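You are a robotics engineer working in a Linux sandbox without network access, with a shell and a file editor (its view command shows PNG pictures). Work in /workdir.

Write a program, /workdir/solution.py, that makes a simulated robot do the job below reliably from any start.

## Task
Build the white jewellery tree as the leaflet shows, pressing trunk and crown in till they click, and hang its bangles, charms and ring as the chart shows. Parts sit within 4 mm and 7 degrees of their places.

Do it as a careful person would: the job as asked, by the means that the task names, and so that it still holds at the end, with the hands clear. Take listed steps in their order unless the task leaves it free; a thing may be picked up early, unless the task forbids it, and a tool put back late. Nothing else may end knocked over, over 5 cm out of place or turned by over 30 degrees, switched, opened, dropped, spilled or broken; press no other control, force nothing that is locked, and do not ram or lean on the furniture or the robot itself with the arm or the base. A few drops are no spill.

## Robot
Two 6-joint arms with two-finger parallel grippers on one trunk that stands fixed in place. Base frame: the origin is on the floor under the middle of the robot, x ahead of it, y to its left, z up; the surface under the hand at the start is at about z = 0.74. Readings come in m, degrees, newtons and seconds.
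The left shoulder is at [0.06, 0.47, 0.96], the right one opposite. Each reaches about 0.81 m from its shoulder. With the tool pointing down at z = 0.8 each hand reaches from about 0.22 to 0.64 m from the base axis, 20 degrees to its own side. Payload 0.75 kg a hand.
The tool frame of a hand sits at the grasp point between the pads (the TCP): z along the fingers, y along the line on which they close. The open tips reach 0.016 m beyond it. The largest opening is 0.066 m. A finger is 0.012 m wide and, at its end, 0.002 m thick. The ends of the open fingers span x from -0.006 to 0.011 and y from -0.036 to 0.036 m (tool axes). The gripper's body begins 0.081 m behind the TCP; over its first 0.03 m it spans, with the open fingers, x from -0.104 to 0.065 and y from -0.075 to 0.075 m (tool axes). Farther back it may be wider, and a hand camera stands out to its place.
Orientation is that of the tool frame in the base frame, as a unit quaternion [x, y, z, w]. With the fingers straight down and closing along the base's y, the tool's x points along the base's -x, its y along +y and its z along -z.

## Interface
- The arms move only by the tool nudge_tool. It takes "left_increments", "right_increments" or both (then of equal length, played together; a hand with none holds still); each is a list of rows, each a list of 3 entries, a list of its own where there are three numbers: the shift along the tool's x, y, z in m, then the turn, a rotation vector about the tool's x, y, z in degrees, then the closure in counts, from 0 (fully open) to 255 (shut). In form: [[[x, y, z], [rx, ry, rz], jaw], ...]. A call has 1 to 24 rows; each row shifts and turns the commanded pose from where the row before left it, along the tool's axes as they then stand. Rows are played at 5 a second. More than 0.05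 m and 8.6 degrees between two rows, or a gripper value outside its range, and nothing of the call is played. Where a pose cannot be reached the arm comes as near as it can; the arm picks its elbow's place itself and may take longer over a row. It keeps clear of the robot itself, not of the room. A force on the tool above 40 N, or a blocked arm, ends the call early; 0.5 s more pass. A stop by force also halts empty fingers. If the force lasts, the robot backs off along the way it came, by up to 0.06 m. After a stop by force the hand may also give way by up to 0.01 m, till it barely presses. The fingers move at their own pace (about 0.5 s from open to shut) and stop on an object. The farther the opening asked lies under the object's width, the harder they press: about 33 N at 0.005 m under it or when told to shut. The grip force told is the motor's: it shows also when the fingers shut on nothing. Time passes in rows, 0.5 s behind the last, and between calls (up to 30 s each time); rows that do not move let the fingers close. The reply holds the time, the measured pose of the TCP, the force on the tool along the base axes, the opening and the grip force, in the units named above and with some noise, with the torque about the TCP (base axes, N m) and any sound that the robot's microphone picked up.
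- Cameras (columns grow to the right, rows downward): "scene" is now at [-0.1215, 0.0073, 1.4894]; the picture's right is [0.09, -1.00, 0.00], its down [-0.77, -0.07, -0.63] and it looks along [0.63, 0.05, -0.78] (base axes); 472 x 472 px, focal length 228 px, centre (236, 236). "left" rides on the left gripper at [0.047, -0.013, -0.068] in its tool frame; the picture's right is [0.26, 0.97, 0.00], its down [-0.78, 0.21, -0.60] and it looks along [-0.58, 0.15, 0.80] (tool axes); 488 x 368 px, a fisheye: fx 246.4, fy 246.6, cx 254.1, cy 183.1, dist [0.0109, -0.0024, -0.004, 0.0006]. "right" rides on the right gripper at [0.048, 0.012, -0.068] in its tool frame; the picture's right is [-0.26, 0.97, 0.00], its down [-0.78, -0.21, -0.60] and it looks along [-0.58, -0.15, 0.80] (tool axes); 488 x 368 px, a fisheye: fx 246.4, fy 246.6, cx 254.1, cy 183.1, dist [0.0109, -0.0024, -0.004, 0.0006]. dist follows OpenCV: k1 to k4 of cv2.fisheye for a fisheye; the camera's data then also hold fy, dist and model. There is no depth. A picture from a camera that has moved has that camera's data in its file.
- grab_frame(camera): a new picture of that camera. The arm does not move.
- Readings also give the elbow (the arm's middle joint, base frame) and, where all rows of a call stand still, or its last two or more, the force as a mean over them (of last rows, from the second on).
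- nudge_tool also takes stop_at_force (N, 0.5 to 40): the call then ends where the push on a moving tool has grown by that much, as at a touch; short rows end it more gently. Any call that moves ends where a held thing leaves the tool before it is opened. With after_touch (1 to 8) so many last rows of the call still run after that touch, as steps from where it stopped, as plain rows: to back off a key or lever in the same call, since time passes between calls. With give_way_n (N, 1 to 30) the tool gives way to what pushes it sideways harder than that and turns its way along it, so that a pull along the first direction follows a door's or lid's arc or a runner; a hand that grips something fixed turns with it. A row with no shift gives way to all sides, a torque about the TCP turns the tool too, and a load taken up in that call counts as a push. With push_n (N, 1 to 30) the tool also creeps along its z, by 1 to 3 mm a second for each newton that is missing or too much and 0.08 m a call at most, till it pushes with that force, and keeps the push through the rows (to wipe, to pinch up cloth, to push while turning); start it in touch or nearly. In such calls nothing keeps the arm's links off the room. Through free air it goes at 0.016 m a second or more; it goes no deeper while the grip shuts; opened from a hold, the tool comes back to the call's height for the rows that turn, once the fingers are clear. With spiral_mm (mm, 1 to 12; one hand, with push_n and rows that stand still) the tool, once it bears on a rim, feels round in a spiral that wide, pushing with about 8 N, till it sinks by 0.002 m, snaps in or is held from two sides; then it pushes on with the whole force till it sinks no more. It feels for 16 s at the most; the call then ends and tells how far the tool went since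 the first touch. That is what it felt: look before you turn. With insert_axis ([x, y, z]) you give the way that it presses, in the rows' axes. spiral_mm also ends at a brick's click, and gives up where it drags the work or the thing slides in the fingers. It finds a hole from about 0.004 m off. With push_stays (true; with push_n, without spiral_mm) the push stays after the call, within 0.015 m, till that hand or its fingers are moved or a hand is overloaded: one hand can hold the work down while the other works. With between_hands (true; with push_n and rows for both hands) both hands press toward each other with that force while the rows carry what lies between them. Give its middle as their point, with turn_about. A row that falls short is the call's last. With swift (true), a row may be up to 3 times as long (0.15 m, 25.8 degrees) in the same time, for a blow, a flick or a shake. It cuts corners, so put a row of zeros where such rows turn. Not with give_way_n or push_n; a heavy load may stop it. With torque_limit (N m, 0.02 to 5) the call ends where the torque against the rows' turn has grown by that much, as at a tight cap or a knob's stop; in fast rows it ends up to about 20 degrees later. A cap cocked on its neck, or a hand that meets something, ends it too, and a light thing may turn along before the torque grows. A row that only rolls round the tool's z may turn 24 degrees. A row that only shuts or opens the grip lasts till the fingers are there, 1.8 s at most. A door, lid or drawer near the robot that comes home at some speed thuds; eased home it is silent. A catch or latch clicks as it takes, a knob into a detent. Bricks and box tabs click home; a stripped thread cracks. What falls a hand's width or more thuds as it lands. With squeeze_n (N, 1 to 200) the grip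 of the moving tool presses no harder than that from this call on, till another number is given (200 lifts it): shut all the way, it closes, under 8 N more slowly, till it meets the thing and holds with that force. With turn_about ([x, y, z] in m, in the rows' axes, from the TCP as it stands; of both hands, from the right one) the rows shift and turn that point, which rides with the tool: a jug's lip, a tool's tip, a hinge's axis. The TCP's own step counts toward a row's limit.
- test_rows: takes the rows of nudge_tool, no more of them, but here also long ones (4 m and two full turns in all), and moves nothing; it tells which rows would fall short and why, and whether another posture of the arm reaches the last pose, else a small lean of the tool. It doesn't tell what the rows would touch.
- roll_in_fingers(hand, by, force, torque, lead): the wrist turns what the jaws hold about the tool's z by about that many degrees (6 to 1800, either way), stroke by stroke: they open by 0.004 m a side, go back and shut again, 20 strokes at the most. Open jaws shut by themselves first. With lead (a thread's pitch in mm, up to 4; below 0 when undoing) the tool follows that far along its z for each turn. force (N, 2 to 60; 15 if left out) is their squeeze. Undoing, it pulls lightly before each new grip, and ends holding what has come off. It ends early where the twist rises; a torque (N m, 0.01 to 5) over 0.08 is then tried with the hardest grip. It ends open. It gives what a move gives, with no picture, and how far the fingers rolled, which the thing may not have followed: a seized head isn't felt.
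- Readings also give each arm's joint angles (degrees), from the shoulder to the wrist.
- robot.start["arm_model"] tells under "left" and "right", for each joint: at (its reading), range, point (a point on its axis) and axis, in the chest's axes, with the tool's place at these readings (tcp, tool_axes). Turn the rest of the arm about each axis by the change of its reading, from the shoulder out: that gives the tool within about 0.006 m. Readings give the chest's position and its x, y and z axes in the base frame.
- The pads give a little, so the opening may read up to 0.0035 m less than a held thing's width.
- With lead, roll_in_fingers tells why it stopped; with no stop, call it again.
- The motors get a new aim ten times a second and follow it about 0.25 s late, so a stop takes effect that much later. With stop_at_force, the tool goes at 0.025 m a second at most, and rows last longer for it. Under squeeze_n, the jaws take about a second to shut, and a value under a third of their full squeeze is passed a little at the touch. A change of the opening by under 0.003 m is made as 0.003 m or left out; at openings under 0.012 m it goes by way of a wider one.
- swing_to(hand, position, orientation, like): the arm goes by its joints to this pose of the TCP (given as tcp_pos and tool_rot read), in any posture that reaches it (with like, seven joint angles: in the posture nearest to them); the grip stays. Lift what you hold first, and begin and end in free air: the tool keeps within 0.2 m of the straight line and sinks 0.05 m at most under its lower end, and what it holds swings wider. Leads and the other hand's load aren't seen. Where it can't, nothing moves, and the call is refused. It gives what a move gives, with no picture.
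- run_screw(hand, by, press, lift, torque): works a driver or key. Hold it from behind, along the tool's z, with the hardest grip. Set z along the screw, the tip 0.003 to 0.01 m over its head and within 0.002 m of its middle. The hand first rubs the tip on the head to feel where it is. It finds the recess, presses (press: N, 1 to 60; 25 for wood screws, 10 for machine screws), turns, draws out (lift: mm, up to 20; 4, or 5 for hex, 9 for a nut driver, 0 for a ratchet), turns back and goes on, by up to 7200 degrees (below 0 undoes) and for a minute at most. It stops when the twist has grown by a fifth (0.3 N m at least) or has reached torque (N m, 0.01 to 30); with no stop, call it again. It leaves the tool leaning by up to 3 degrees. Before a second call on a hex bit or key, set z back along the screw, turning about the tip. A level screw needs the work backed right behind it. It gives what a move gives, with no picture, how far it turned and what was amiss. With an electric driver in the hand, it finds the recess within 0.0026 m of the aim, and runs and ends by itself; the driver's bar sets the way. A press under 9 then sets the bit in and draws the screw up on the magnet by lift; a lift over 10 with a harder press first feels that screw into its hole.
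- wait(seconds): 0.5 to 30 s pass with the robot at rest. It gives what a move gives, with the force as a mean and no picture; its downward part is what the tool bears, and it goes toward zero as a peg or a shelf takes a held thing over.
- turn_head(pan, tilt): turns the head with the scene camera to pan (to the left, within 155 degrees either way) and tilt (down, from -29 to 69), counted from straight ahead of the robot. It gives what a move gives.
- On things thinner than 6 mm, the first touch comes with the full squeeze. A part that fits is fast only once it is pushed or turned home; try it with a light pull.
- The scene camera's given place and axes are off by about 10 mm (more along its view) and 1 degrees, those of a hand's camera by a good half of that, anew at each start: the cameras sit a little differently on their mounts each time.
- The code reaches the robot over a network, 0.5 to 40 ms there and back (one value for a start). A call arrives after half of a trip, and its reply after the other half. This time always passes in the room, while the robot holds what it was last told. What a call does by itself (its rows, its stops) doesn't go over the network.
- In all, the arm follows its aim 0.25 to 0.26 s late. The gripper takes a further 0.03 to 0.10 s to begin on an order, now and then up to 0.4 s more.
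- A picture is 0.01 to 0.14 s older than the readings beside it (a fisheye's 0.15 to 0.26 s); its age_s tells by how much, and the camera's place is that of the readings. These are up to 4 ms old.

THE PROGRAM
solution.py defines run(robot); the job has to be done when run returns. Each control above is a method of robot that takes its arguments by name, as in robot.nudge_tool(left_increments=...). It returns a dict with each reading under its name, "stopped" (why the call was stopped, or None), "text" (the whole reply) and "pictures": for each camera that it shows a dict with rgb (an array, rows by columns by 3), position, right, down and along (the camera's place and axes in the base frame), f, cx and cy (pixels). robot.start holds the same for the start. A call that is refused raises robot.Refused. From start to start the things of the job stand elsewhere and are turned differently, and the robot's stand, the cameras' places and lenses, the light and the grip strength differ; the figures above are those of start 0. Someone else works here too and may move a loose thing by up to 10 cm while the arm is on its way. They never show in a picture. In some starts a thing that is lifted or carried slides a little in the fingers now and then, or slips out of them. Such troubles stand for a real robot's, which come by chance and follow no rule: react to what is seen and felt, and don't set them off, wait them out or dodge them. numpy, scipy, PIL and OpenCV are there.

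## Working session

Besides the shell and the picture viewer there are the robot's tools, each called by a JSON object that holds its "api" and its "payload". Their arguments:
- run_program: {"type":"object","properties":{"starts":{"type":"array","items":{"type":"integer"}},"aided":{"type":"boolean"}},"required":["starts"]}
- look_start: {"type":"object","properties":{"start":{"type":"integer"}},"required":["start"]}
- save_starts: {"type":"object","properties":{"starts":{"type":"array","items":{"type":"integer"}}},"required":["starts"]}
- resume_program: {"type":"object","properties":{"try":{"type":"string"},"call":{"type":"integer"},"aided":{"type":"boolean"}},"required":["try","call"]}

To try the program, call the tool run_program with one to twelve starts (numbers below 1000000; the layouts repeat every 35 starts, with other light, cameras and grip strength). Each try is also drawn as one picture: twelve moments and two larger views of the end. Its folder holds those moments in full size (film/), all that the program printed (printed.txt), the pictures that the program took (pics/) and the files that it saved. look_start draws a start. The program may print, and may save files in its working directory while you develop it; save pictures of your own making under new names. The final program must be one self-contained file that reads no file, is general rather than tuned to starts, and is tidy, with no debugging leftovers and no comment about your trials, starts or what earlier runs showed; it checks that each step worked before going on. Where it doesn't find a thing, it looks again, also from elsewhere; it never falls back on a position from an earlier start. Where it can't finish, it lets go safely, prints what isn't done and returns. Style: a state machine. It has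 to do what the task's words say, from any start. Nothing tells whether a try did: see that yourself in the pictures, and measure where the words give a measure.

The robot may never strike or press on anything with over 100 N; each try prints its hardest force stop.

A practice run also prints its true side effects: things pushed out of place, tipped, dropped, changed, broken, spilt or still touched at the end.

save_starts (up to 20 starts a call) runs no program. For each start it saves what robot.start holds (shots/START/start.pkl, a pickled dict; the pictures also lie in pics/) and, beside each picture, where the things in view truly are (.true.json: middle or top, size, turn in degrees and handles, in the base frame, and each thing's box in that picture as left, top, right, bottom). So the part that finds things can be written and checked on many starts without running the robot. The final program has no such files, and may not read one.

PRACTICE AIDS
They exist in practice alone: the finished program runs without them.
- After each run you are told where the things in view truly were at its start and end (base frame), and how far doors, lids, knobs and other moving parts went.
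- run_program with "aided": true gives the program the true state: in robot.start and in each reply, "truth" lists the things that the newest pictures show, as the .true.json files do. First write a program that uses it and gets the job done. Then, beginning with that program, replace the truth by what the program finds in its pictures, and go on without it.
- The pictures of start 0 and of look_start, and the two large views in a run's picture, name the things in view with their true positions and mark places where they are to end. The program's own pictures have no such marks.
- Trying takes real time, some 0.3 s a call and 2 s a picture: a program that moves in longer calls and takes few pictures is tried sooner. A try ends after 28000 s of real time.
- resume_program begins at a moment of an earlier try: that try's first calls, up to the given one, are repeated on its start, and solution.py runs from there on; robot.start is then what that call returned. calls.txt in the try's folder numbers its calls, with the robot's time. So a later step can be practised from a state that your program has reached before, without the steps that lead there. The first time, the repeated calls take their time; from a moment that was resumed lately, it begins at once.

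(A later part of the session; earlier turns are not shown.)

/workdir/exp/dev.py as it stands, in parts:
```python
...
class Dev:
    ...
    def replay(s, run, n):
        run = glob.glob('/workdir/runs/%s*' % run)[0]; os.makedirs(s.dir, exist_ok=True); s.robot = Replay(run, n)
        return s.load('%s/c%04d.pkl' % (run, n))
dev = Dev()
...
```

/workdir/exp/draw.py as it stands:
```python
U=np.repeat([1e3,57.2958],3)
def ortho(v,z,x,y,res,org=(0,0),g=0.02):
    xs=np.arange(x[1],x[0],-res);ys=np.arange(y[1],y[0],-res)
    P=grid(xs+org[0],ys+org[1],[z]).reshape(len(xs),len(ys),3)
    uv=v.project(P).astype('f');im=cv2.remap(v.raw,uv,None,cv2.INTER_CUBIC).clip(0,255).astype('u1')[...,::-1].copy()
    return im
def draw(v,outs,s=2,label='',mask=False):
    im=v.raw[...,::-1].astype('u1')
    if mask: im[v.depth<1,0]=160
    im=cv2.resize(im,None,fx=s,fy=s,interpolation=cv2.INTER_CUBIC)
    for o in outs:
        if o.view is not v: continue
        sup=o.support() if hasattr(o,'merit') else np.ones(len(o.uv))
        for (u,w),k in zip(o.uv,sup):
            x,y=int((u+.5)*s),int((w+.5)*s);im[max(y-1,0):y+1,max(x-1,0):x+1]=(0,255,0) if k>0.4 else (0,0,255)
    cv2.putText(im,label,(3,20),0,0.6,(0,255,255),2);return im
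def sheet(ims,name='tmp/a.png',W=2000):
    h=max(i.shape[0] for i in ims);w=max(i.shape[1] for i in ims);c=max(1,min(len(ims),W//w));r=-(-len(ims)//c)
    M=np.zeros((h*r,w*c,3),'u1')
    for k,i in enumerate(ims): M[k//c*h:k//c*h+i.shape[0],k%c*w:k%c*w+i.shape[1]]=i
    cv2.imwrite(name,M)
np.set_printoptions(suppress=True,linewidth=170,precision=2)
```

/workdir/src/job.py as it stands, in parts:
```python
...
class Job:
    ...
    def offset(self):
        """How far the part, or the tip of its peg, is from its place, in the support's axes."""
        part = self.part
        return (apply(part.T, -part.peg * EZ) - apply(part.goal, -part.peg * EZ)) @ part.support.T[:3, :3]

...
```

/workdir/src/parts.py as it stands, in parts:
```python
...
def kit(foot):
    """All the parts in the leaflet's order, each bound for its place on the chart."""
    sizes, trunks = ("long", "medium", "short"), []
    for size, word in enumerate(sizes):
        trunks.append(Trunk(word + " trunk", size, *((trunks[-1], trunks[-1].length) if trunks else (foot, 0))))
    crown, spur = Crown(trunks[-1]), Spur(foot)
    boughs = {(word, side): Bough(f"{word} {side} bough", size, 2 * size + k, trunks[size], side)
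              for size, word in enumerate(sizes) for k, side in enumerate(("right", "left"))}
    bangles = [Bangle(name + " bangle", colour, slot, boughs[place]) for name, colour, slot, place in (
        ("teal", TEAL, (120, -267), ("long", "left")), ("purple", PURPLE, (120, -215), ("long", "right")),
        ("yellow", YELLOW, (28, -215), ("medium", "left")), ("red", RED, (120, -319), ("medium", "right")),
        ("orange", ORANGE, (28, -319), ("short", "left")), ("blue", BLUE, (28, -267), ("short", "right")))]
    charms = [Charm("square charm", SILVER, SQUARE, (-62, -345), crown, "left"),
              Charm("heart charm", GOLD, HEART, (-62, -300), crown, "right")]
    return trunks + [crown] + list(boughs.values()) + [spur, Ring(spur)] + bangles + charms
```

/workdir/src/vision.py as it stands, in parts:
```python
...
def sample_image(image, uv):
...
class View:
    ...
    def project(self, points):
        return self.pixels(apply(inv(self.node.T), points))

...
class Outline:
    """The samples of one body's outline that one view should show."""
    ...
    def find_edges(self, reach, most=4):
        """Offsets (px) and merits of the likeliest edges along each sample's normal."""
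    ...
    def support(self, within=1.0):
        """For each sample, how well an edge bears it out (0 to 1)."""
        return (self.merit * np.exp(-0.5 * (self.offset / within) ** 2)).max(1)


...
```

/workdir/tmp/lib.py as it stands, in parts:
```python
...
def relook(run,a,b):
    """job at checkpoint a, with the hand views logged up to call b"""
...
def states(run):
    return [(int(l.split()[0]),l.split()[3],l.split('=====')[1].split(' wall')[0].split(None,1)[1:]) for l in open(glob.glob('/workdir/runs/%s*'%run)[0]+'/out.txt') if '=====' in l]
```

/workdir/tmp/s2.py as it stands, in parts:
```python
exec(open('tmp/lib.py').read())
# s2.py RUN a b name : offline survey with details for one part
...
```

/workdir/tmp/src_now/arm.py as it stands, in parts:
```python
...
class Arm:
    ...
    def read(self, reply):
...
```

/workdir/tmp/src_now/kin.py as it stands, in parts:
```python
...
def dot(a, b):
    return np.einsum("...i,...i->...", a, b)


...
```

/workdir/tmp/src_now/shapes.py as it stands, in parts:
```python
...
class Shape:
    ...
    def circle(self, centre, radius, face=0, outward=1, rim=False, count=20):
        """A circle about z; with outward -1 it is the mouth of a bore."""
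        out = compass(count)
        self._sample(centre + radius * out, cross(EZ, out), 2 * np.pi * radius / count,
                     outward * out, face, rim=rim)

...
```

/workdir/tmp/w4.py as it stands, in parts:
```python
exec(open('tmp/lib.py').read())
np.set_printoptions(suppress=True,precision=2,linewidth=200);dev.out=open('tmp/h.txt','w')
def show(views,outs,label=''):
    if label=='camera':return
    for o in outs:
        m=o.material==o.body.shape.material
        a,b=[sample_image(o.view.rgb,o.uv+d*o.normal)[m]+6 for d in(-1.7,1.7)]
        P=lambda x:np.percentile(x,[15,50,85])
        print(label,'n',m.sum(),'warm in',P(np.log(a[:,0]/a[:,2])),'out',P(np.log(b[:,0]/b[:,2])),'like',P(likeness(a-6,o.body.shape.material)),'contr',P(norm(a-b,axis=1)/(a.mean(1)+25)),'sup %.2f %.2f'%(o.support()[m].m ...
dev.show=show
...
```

View /workdir/tmp/a.png

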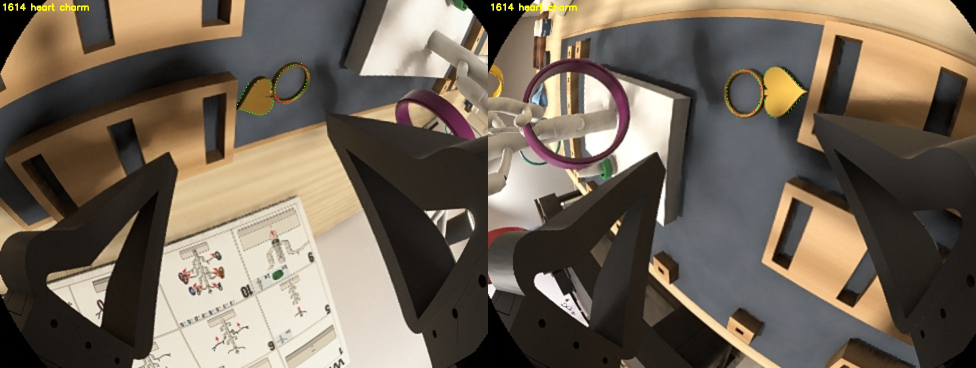

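```bash
cd /workdir; export OMP_NUM_THREADS=1 OPENBLAS_NUM_THREADS=1; cat > tmp/w5.py <<'E'
exec(open('tmp/lib.py').read())
np.set_printoptions(suppress=True,precision=2,linewidth=200);dev.out=open('tmp/h.txt','w');dev.show=lambda *a:0;ims=[]
for run in ('024_start43','024_start52','024_start55'):
  S=states(run)
  for name in('heart charm','square charm'):
    k=[i for i,s in enumerate(S) if s[1]=='INSPECT' and s[2]==[name]][0]
    job,views=relook(run,S[k][0],S[k+1][0]);p=job.part;p.local=dev.replay(run,S[k+1][0]).part.local
    v=[v for v in views if not v.arm.held][0];o=Outline(v,p,[p]).find_edges(3);m=o.material!=ANY
    rows=p.shape.samples[o.index];outer=dot(rows[:,:3],rows[:,6:9])>0
    off=o.offset[np.arange(len(m)),(o.merit*np.exp(-o.offset**2/6)).argmax(1)]*o.distance/246*1e3
    hsv=cv2.cvtColor(sample_image(v.rgb,o.uv-1.5*o.normal)[m][None],cv2.COLOR_RGB2HSV)[0];P=lambda x:np.percentile(x,[15,50,85])
    print(name[:2],'sup %.2f %.2f'%(o.support()[m].mean(),o.support()[~m].mean()),'out',P(off[m&outer]),'in',P(off[m&~outer]),'plate',P(off[~m]),'hue',P(hsv[:,0]).round(),'sat',P(hsv[:,1]))
    c=v.project(p.middle);im=cv2.resize(cv2.getRectSubPix(v.raw[...,::-1].copy(),(110,110),tuple(c)),None,fx=3,fy=3,interpolation=cv2.INTER_CUBIC)
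    for u in o.uv: cv2.circle(im,tuple(np.int32(np.rint((u-c+55)*3-.5))),0,(0,0,255),-1)
    ims.append(im)
cv2.imwrite('tmp/a.png',np.vstack([np.hstack(ims[::2]),np.hstack(ims[1::2])]))
E
python3 tmp/w5.py
```

```text
he sup 0.22 0.64 out [-1.77 -0.06  0.32] in [-0.75 -0.04  0.35] plate [-0.57 -0.22  0.45] hue [38. 45. 49.] sat [0.11 0.33 0.46]
sq sup 0.64 0.64 out [-0.79  0.1   0.54] in [-0.63 -0.35  0.19] plate [-0.59 -0.43  0.29] hue [ 33. 218. 236.] sat [0.01 0.03 0.13]
he sup 0.71 0.85 out [-0.59 -0.04  0.19] in [-0.46  0.12  0.6 ] plate [-0.13  0.09  0.34] hue [36. 37. 38.] sat [0.56 0.64 0.69]
sq sup 0.70 0.73 out [-0.86 -0.23  0.29] in [-0.39 -0.17  0.86] plate [-0.64 -0.31  0.01] hue [ 24.  41. 275.] sat [0.01 0.03 0.07]
he sup 0.75 0.81 out [-0.32  0.04  0.21] in [-0.26  0.13  0.33] plate [-0.22 -0.03  0.25] hue [35. 38. 40.] sat [0.57 0.66 0.75]
sq sup 0.64 0.69 out [-0.64 -0.26  0.48] in [-0.54 -0.02  0.51] plate [-0.39 -0.09  0.28] hue [ 28.  42. 224.] sat [0.02 0.09 0.19]
```

View /workdir/tmp/a.png

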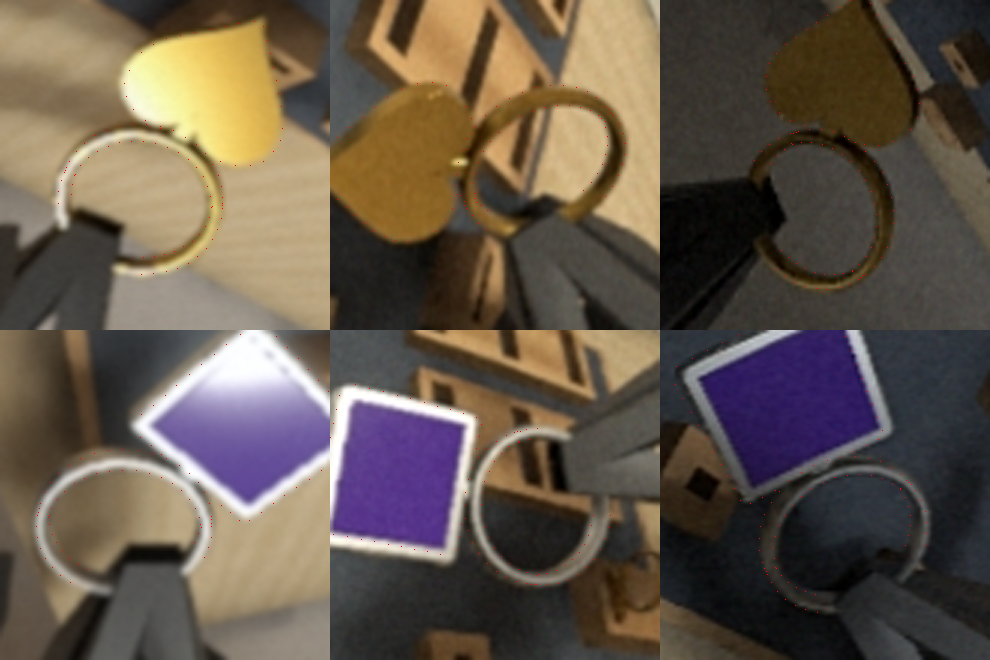

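```bash
cd /workdir && wc -l src/*.py && df -h . | tail -1 && ls runs | tail -15
```

```text
   415 src/arm.py
   246 src/find.py
   431 src/job.py
   205 src/kin.py
   411 src/parts.py
   278 src/plan.py
   203 src/scene.py
   277 src/shapes.py
   259 src/vision.py
  2725 total
/dev/vda        252G   21G   61G  26% /
023_start47
023_start49
023_start50
023_start54
023_start57
024_start36
024_start39
024_start42
024_start43
024_start48
024_start52
024_start53
024_start55
024_start56
024_start59
```

```bash
cd /workdir && cat src/job.py
```

```text
# ---------------------------------------------------------------- the job

State = enum.Enum("State", "BEGIN SURVEY CHOOSE FIND PICK DRAW INSPECT HAND_OVER BRING INSERT PRESS HANG "
                           "RELEASE VERIFY RECOVER SET_DOWN REVIEW FINISH END")
MOST_SETBACKS, MOST_HANDOVERS, MOST_REVIEWS, MOST_ROUNDS = 8, 6, 8, 3


class Job:
    """The state machine. Each state is a method that gives the next state or raises a Setback."""

    def __init__(self, robot):
        self.scene, self.state, self.failed = Scene(robot), State.BEGIN, None
        self.part = self.grasp = self.turn = self.hold = self.last_place = self.mouth = None
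        self.setbacks = self.handovers = self.reviews = 0
        self.shunned, self.early, self.shaken, self.reviewed = [], False, False, False

    def run(self):
        while self.state is not State.END:
            dev.checkpoint(self)
            try:
                self.state = getattr(self, self.state.name.lower())()
            except Setback as setback:
                print(f"{self.state.name.lower()}: {setback}")
                dev.note("SETBACK", self.state.name, setback)
                self.setbacks += 1
                self.failed = self.failed if self.state is State.RECOVER else self.state
                self.state = State.RECOVER if self.setbacks < 2 * MOST_SETBACKS else State.END
        undone = [part.name for part in self.scene.parts if not part.placed]
        print("Not in place: " + ", ".join(undone) if undone else "The tree is built and hung.")

    # Getting to know the table

    def begin(self):
        scene = self.scene
        for arm in scene.arms:
            arm.ease()
            arm.travel([PARKED], stay=True)
        view = scene.picture("scene")
        if not find_tray(scene, view):
            scene.arms[0].call(scene.robot.turn_head, pan=(0, 15, -15)[self.setbacks % 3], tilt=50)
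            raise Setback("the tray is not in sight")
        dev.note("tray", scene.tray.T[:3, 3] * 1e3)
        view.set_balance(np.median(white_samples(view, scene.foot) + [np.ones(3)], 0))
        find_signs(scene, view)
        for arm in scene.arms:
            arm.travel([rad([0, 8 - 4 * self.setbacks, 90, 0, 92, 0])], stay=True)
            if not find_mount(scene, arm):
                raise Setback(f"the {arm.hand} camera does not show its fingers")
            dev.note("mount", twist(inv(MOUNT[arm.hand]) @ arm.mount) * U)
        for part in scene.parts:
            part.found = part.presume_in_slot(scene.tray)
        return State.SURVEY

    def survey(self):
        scene = self.scene
        box = scene.tray.T[:3, 3] + WORKTOP
        views = scan(scene, box, 0.26)
        dev.note("views", len(views), [arm.balance for arm in scene.arms])
        if self.part:
            rebase(scene, views)
        for sign in scene.signs:
            refit(scene, views, sign.doubt((20, 12, 0), (0, 0, 7)))
        for part in scene.parts:
            least = part.least_share if part.peg or part is self.part else 0.19
            if not part.placed:
                part.found = part.presume_in_slot(scene.tray) and refit(scene, views, part, least) > 0
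        hunt(scene, views, box)
        if self.part and not self.part.found:
            raise Setback(f"the {self.part.name} is nowhere to be seen")
        return State.FIND if self.part else State.CHOOSE

    # One part after the other

    def choose(self):
        """Take the next part in the leaflet's order, but first move aside any that it would shut in."""
        scene = self.scene
        self.setbacks, self.shunned, self.grasp, self.last_place = 0, [], None, None
        if scene.misfits > 2:
            rebase(scene)
        if self.shaken and self.reviews < MOST_REVIEWS:
            self.part = None
            return State.REVIEW
        waiting = [part for part in scene.parts if not part.placed and part.times_given_up < MOST_ROUNDS]
        for part in waiting:
            part.support, part.seat = part.home
        due = min((part for part in waiting if part.support is scene.foot or part.support.placed),
                  key=lambda part: part.times_given_up, default=None)
        shut_in = (part for part in waiting if due and due.peg and part is not due and part.found and not part.parent
                   and not part.times_given_up and part.middle[0] > scene.foot.T[0, 3] - 0.08
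                   and any(Planner(scene, part, (), lenience).shut_in_by(due) for lenience in mm(0, 2.5)))
        self.part = next(shut_in, due)
        self.early = self.part is not due
        if self.part is None:
            return State.FINISH if self.reviewed or self.reviews >= MOST_REVIEWS else State.REVIEW
        self.reviewed = False
        return State.PICK if self.part.found and self.part.parent is scene.tray else State.FIND

    def find(self):
        part, arm = self.part, self.holder
        self.seek()
        if not arm:
            return State.PICK if part.found else State.SURVEY
        if not part.found:
            part.parent, part.local, part.found = arm.tool, inv(self.grasp["T"]), True
            return State.SET_DOWN
        self.note_hold(arm)
        return State.INSPECT

    def pick(self):
        part, self.handovers = self.part, 0
        for planner in map(self.planner, mm(0, 1.5, 3, 5)):
            part.support, part.seat = part.home
            choice = not self.early and planner.first_grasp() or planner.divert() and planner.first_grasp()
            if choice:
                break
        else:
            self.setbacks += 3
            raise Setback(f"no hand can take the {part.name}")
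        dev.note("plan", choice[0].hand, dev.cost, planner.lenience, "home" if part.homeward else part.seat[:3, 3] * 1e3)
        lifts, mouth = planner.lifts(), part.T[2, 3] if part.stands else None
        self.take(*choice)
        self.holder.way_out, self.mouth = [shifted(self.holder.tool.T, lift) for lift in lifts], mouth
        return State.DRAW

    def draw(self):
        """Bring the held part into free air. A peg is eased out of its socket, where it would jam."""
        part, arm = self.part, self.holder
        start, tip, moves = arm.tool.T, apply(part.local, -part.peg * EZ), [np.zeros(3)]
        while self.mouth and apply(arm.tool.T, tip)[2] < self.mouth + 0.001:
            if len(moves) > 7 and moves[-1][2] - moves[-8][2] < 0.002:
                if apply(arm.tool.T, tip)[2] > self.mouth - 0.006:
                    break
                part.attach(None)
                self.let_go(arm)
                raise Setback(f"the {part.name} does not come out")
            slow = len(moves) > 1 and moves[-1][2] - moves[-2][2] < 0.0015
            arm.correct(shifted(start, moves[-1] * [-0.7, -0.7, 1] + 0.005 * EZ), tip, 0.001 * slow)
            moves.append(apply(arm.tool.T, tip) - apply(start, tip))
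            dev.note("drawn", (apply(arm.tool.T, tip) - apply(start, tip)) * 1e3, "%.1f" % gap(start, arm.tool.T)[1], arm.reply[arm.hand + "_contact_force"])
        self.mouth = None
        arm.withdraw()
        dev.note("rose", (arm.tool.T - start)[:3, 3] * 1e3, arm.reply[arm.hand + "_contact_force"])
        return State.INSPECT

    def inspect(self):
        """Hold the part up to the other hand's camera, to see just how it sits in the fingers."""
        scene, part, arm = self.scene, self.part, self.holder
        sights = part.telling_sights()
        scene.move(arm, self.planner(0).showing_place(arm, sights))
        scene.take_post(arm.other, part.marks, 0.13,
                        lambda lines: 7 * np.arccos((lines @ part.T[:3, :3] @ sights.T).max(1)) + lines[:, 2])
        self.check_hold(slip=3, unsure=part.hides_turn)
        self.note_hold(arm)
        cost = self.planner(0.003).placing(arm, present_grasp(arm))[0][0]
        dev.note("place cost %.1f" % cost)
        return State.BRING if cost < 25 + 5 * max(self.handovers - 2, 0) else State.HAND_OVER

    def hand_over(self):
        scene, giver = self.scene, self.holder
        self.handovers += 1
        cost, grasp, joints = self.planner(0.001).passing(giver, present_grasp(giver)[0])
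        if not joints or self.handovers > MOST_HANDOVERS:
            self.handovers = MOST_HANDOVERS - 2
            return State.INSPECT if self.part.homeward and self.planner(0.003).divert() else State.SET_DOWN
        dev.note("pass", "%.1f" % cost, *deg(joints).round())
        scene.move(giver, joints[0])
        self.take(giver.other, grasp, joints[1])
        self.let_go(giver)
        return State.INSPECT

    def bring(self):
        scene, part, arm = self.scene, self.part, self.holder
        cost, form, q = self.planner(0.003).placing(arm, present_grasp(arm))
        self.turn = inv(part.goal) @ form[0]
        first = self.tool_for(part.way[0])
        scene.move(arm, arm.follow([blend(self.tool_for(part.way[-1]), first, s) for s in (0.3, 0.6, 1)], q[0])[-1])
        own, across = unit(part.goal[:3, 3] - arm.camera()[:3, 3]), arm.tool.T[:3, 1] * (not part.peg)
        stops = part.goal[:3, 3] + part.way @ part.support.T[:3, :3].T + 0.004 * EZ
        points = np.vstack([np.resize(stops, (18, 3)), part.marks])
        tools = [self.tool_for(offset) for a, b in itertools.pairwise(part.way[::-1]) for offset in (a, (a + b) / 2)]
        coming = arm.follow(tools + [backed(tools[0], back) for back in (STANDOFF / 2, STANDOFF)])

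        def dislike(sights):
            return 5 * np.abs(sights[:, :2] @ unit(own[:2])) + 6 * np.abs(sights[:, 2] + 0.45) + 4 * (1 - np.abs(sights @ across))

        scene.take_post(arm.other, points, 0.11 if part.peg else 0.15, dislike, 0, coming)
        return State.INSERT if part.peg else State.HANG

    def insert(self):
        part, arm = self.part, self.holder
        arm.heard_click, arm.way_out, heights, tip = False, [arm.tool.T], [], -part.peg * EZ
        for step in range(40):
            self.check_approach()
            *aside, height = self.offset()
            depth, tilt = part.peg - height, gap(part.T, part.goal @ self.turn)[1]
            dev.note("at", self.offset() * 1e3, "tilt %.1f" % tilt, arm.reply[arm.hand + "_contact_force"][2], arm.urge[1])
            balks = sum(earlier - height < 0.0008 for earlier in heights)
            over = norm(aside) < (0.005 if depth > 0.004 else 0.003)
            self.mouth = part.goal[2, 3] if over and depth > 0 else None
            if over and height < (0.009 if part.clicks else 0.001 + 0.0005 * min(balks, 3)):
                return State.PRESS if part.clicks else State.RELEASE
            if balks > 6 + 3 * (depth > 0.004) or step > 22 and depth < 0.003:
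                break
            if depth < -0.006 or not over or depth < 0.001 and (norm(aside) > 0.002 or tilt > 3):
                arm.settle(self.tool_for((part.peg + 0.0035) * EZ), 0.0013, apply(part.T, tip))
                heights = []
                continue
            if depth < 0.003:
                aim = self.tool_for((height - 0.002) * EZ, (0, 0, 0, 3, -3, 6, -6)[balks])
            else:
                aim = shifted(blend(arm.tool.T, self.tool_for(height * EZ), 0.5), -0.003 * EZ)
            stir = (0.0013 + 0.0003 * min(balks, 3)) * (0.0002 < depth < 0.003 or balks > 0)
            arm.correct(aim, apply(part.local, tip), stir, firm=bool(depth > 0.001 or balks))
            heights += [height] * bool(depth > -0.0025)
        raise Setback(f"the {part.name} does not go in")

    def press(self):
        part, arm = self.part, self.holder
        for force in range(2, 36, 4):
            if arm.heard_click:
                return State.RELEASE
            arm.push(self.tool_for(max(self.offset()[2] - 0.004, 0) * EZ), -min(force, 30) * part.support.T[:3, 2])
            dev.note("pushed", force, self.offset() * 1e3, arm.reply[arm.hand + "_contact_force"], arm.opening)
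        arm.rest()
        self.check_approach()
        if self.offset()[2] > 0.0008:
            raise Setback(f"the {part.name} does not click")
        return State.RELEASE

    def hang(self):
        part, arm = self.part, self.holder
        for k, offset in enumerate(part.way):
            self.check_approach()
            dev.note("at", self.offset() * 1e3)
            if k or norm(self.offset() - offset) > part.slack:
                arm.way_out.insert(0, arm.tool.T)
                within = min(part.slack, 0.002) if k == len(part.way) - 1 else part.slack
                arm.glide(self.tool_for(offset), within, part.T[:3, 3], pace=0.007)
        return State.RELEASE

    def release(self):
        part, arm = self.part, self.holder
        arm.rest()
        part.attach(part.support)
        self.let_go(arm)
        turns = self.turn @ part.symmetries
        part.local = part.seat @ turns[np.trace(turns, axis1=1, axis2=2).argmax()]
        return State.VERIFY

    def verify(self):
        scene, part = self.scene, self.part
        part.doubt(*((1.5, 3) if part.peg else (4, 8)))
        if not scene.watch(part, *scene.arms) or not part.sits():
            self.seek()
        dev.note("VERIFY", part.name, part.found, part.sits(), self.offset() * 1e3, twist(inv(part.nearest_turn(part.goal)) @ part.T) * U)
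        if not part.found or part.homeward and not part.sits():
            raise Setback(f"the {part.name} does not sit in its place")
        part.placed = part.homeward
        part.times_given_up += not (part.homeward or self.early)
        return State.CHOOSE

    # When something has gone wrong, and at the end

    def recover(self):
        scene, part, holder = self.scene, self.part, self.holder
        if holder:
            holder.rest(3)
            if holder.opening < 0.3 * self.grasp["width"] - 0.0005:
                holder.held, part.found, self.last_place, self.mouth = None, False, part.middle, None
        if self.failed in (State.DRAW, State.INSERT, State.PRESS, State.HANG):
            self.shunned.append(self.grasp["T"])
        if self.holder and self.mouth:
            self.draw()
        for arm in scene.arms:
            if arm.jaw == 255 and not arm.held:
                arm.set_jaws(arm.opening + JAW_SLACK)
            arm.withdraw()
            if arm.heard_fall:
                arm.heard_fall, self.shaken, scene.misfits = False, True, 3
        spent = self.setbacks >= MOST_SETBACKS
        if part is None:
            return State.FINISH if spent else self.failed
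        if scene.misfits > 2 or self.setbacks == 3:
            rebase(scene)
        if self.holder:
            if spent or self.setbacks % 4 == 0:
                return State.SET_DOWN if spent else State.HAND_OVER
            return State.FIND if self.failed is State.INSPECT else State.INSPECT
        part.times_given_up += spent
        return State.CHOOSE if spent else State.FIND

    def set_down(self):
        part, arm = self.part, self.holder
        joints = self.planner(0).resting_place(arm)
        if joints is None:
            raise Setback(f"there is no room to put the {part.name} down")
        self.scene.move(arm, joints)
        arm.way_out = [arm.tool.T]
        arm.glide(shifted(arm.tool.T, -LIFT), pace=0.007)
        part.attach(None)
        self.let_go(arm, shifted(arm.tool.T, LIFT))
        raise Setback(f"the {part.name} had to be put down")

    def review(self):
        scene, views = self.scene, []
        self.reviews += 1
        for arm, height in itertools.product(scene.arms, (0.05, 0.15, 0.25)):
            points = scene.foot.T[:3, 3] + grid((-0.05, 0.05), SIDE[arm.hand] * mm(0, -70, -140), (height - 0.05, height + 0.05))
            if scene.take_post(arm, points, 0.22, lambda sights: 6 * np.abs(sights[:, 2] + 0.3) - 3 * sights[:, 0]):
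                views.append(scene.look(arm))
        amiss = []
        for part in [part for part in scene.parts if part.placed and not part.clicks]:
            if not (refit(scene, views, part.doubt(1.5, 3), part.least_share) and part.sits()) and not (examine(scene, part) and part.sits()):
                amiss.append(part)
            dev.note("REVIEW", part.name, part.found, part.sits(), twist(inv(part.nearest_turn(part.goal)) @ part.T) * U)
        for part in amiss:
            part.placed = False
            if any(other.placed and other.support is part and other not in amiss for other in scene.parts):
                part.times_given_up = MOST_ROUNDS
        self.shaken, self.reviewed = False, True
        return State.CHOOSE

    def finish(self):
        for arm in self.scene.arms:
            self.scene.move(arm, PARKED)
        return State.END

    # Steps that the states share

    @property
    def holder(self):
        return next((arm for arm in self.scene.arms if arm.held), None)

    def planner(self, lenience):
        return Planner(self.scene, self.part, self.shunned, lenience)

    def tool_for(self, offset, twisted=0):
        """The tool pose that holds the part at an offset from its place."""
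        part = self.part
        return shifted(part.goal @ self.turn @ yawed(0, twisted), part.support.T[:3, :3] @ offset) @ inv(part.local)

    def offset(self):
        """How far the part, or the tip of its peg, is from its place, in the support's axes."""
        part = self.part
        return (apply(part.T, -part.peg * EZ) - apply(part.goal, -part.peg * EZ)) @ part.support.T[:3, :3]

    def seek(self):
        """Look closely at the part; if it is not there, look all around that place."""
        scene, part = self.scene, self.part
        place, self.last_place = part.middle if part.found else self.last_place, None
        if not (part.found and examine(scene, part)) and place is not None:
            box = place + ([[-0.09], [0.09]] if self.holder else [[-0.13, -0.13, TABLE - place[2]], mm(130, 130, 30)])
            hunt(scene, scan(scene, box, 0.2), box)
            part.found = part.found and examine(scene, part)

    def note_hold(self, arm):
        self.part.attach(arm.tool)
        arm.held, arm.other.held, arm.way_out, self.hold = self.part, None, [], self.part.local

    def check_hold(self, beside=(), slip=1, unsure=False):
        """Measure the part in the hand, with both cameras. It turns about the closing axis, but hardly moves otherwise.

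        An unsure part may also have any turn about its own axis.
        """
        part, pinch = self.part, self.holder.tool.T @ pose(PINCH)
        swivel = rotvec((part.local @ inv(self.hold))[:3, :3]) * EY
        part.local = pose(PINCH, rot(swivel)) @ pose(-PINCH) @ self.hold
        part.doubt(0, (0, 0, 60 * unsure)).loosen(slip * np.array([0.6, 0.35, 0.6]), slip * np.array([1, 1.8, 1]), pinch)
        for support in beside:
            support.loosen(0.15, 0.3 * (support is not self.scene.foot), support.T)
        starts = np.outer(rad([-36, -18, 18, 36] * unsure), np.r_[0, 0, 0, EZ])
        if not self.scene.watch(part, *self.scene.arms, beside=beside, starts=starts, stray=2 + 6 / slip):
            raise Setback(f"the {part.name} is not seen in the hand")
        slid = twist(pose(-PINCH) @ part.local @ inv(self.hold) @ pose(PINCH))
        dev.note("slid", slid * U)
        if norm(slid[:3]) > 0.0025 or norm(slid[3::2]) > rad(5):
            self.hold = part.local

    def check_approach(self):
        """Measure the held part against its support."""
        part, arm = self.part, self.holder
        self.check_hold(beside=[part.support] * part.homeward)
        if part.homeward and part.support.share < 0.2:
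            self.scene.misfits += 2
            raise Setback(f"the place of the {part.name} is not seen")
        if self.scene.space(arm, part, alone=True).hand_room(self.tool_for(part.way[-1])[None], arm.opening)[0] < -0.003:
            raise Setback(f"the {part.name} has turned too far in the fingers")

    def widest(self, arm, tool, width):
        """The widest opening for which there is room at a grasp."""
        tools, part = np.array([backed(tool, back) for back in (0, 0.015, 0.03)]), self.part
        openings = np.minimum(width + JAW_SLACK + mm(0, 6, 14), FULL_OPENING)
        room = np.array([[space.hand_room(tools, opening).min() for opening in openings]
                         for space in (self.scene.space(arm, part), Space(arm, part.beads, []))])
        return openings[(room >= np.minimum(room[:, :1], 0.008) - 0.0005).all(0)].max()

    def take(self, arm, grasp, q):
        scene, part = self.scene, self.part
        try:
            arm.set_jaws(self.widest(arm, part.T @ grasp["T"], grasp["width"]), rest=0)
            scene.move(arm, arm.follow([backed(part.T @ grasp["T"], back) for back in (0.025, STANDOFF)], q)[-1])
            planned, arm.way_out = part.T @ grasp["T"], [arm.tool.T]
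            for back, within in ((0.02, 0.003), (0, 0.0015)):
                if self.holder:
                    self.check_hold()
                seen, target = self.holder or scene.watch(part.loosen(1, 1), arm), part.T @ grasp["T"]
                if not seen or max(np.divide(gap(planned, target), (0.008, 10))) > 1:
                    raise Setback(f"the {part.name} is not where it was")
                arm.glide(backed(target, back), within, pace=0.008)
            arm.set_jaws(0, rest=0)
            arm.rest(4)
            dev.note("grip", arm.hand, arm.opening, grasp["width"], arm.reply[arm.hand + "_grip_force"], apply(grasp["T"], mm(3, 0, 9)) * 1e3)
            if not 0.5 * grasp["width"] - 0.0012 < arm.opening < grasp["width"] + 0.004:
                raise Setback(f"the fingers have missed the {part.name}")
        except Setback:
            self.shunned.append(grasp["T"])
            raise
        self.grasp = grasp
        self.note_hold(arm)

    def let_go(self, arm, clear=None):
        arm.held = self.mouth = None
        arm.set_jaws(self.widest(arm, arm.tool.T, arm.opening + 0.002), rest=2)
        arm.way_out = self.planner(0).way_back(arm) if clear is None else [clear]
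        arm.withdraw()


def run(robot):
    Job(robot).run()
```

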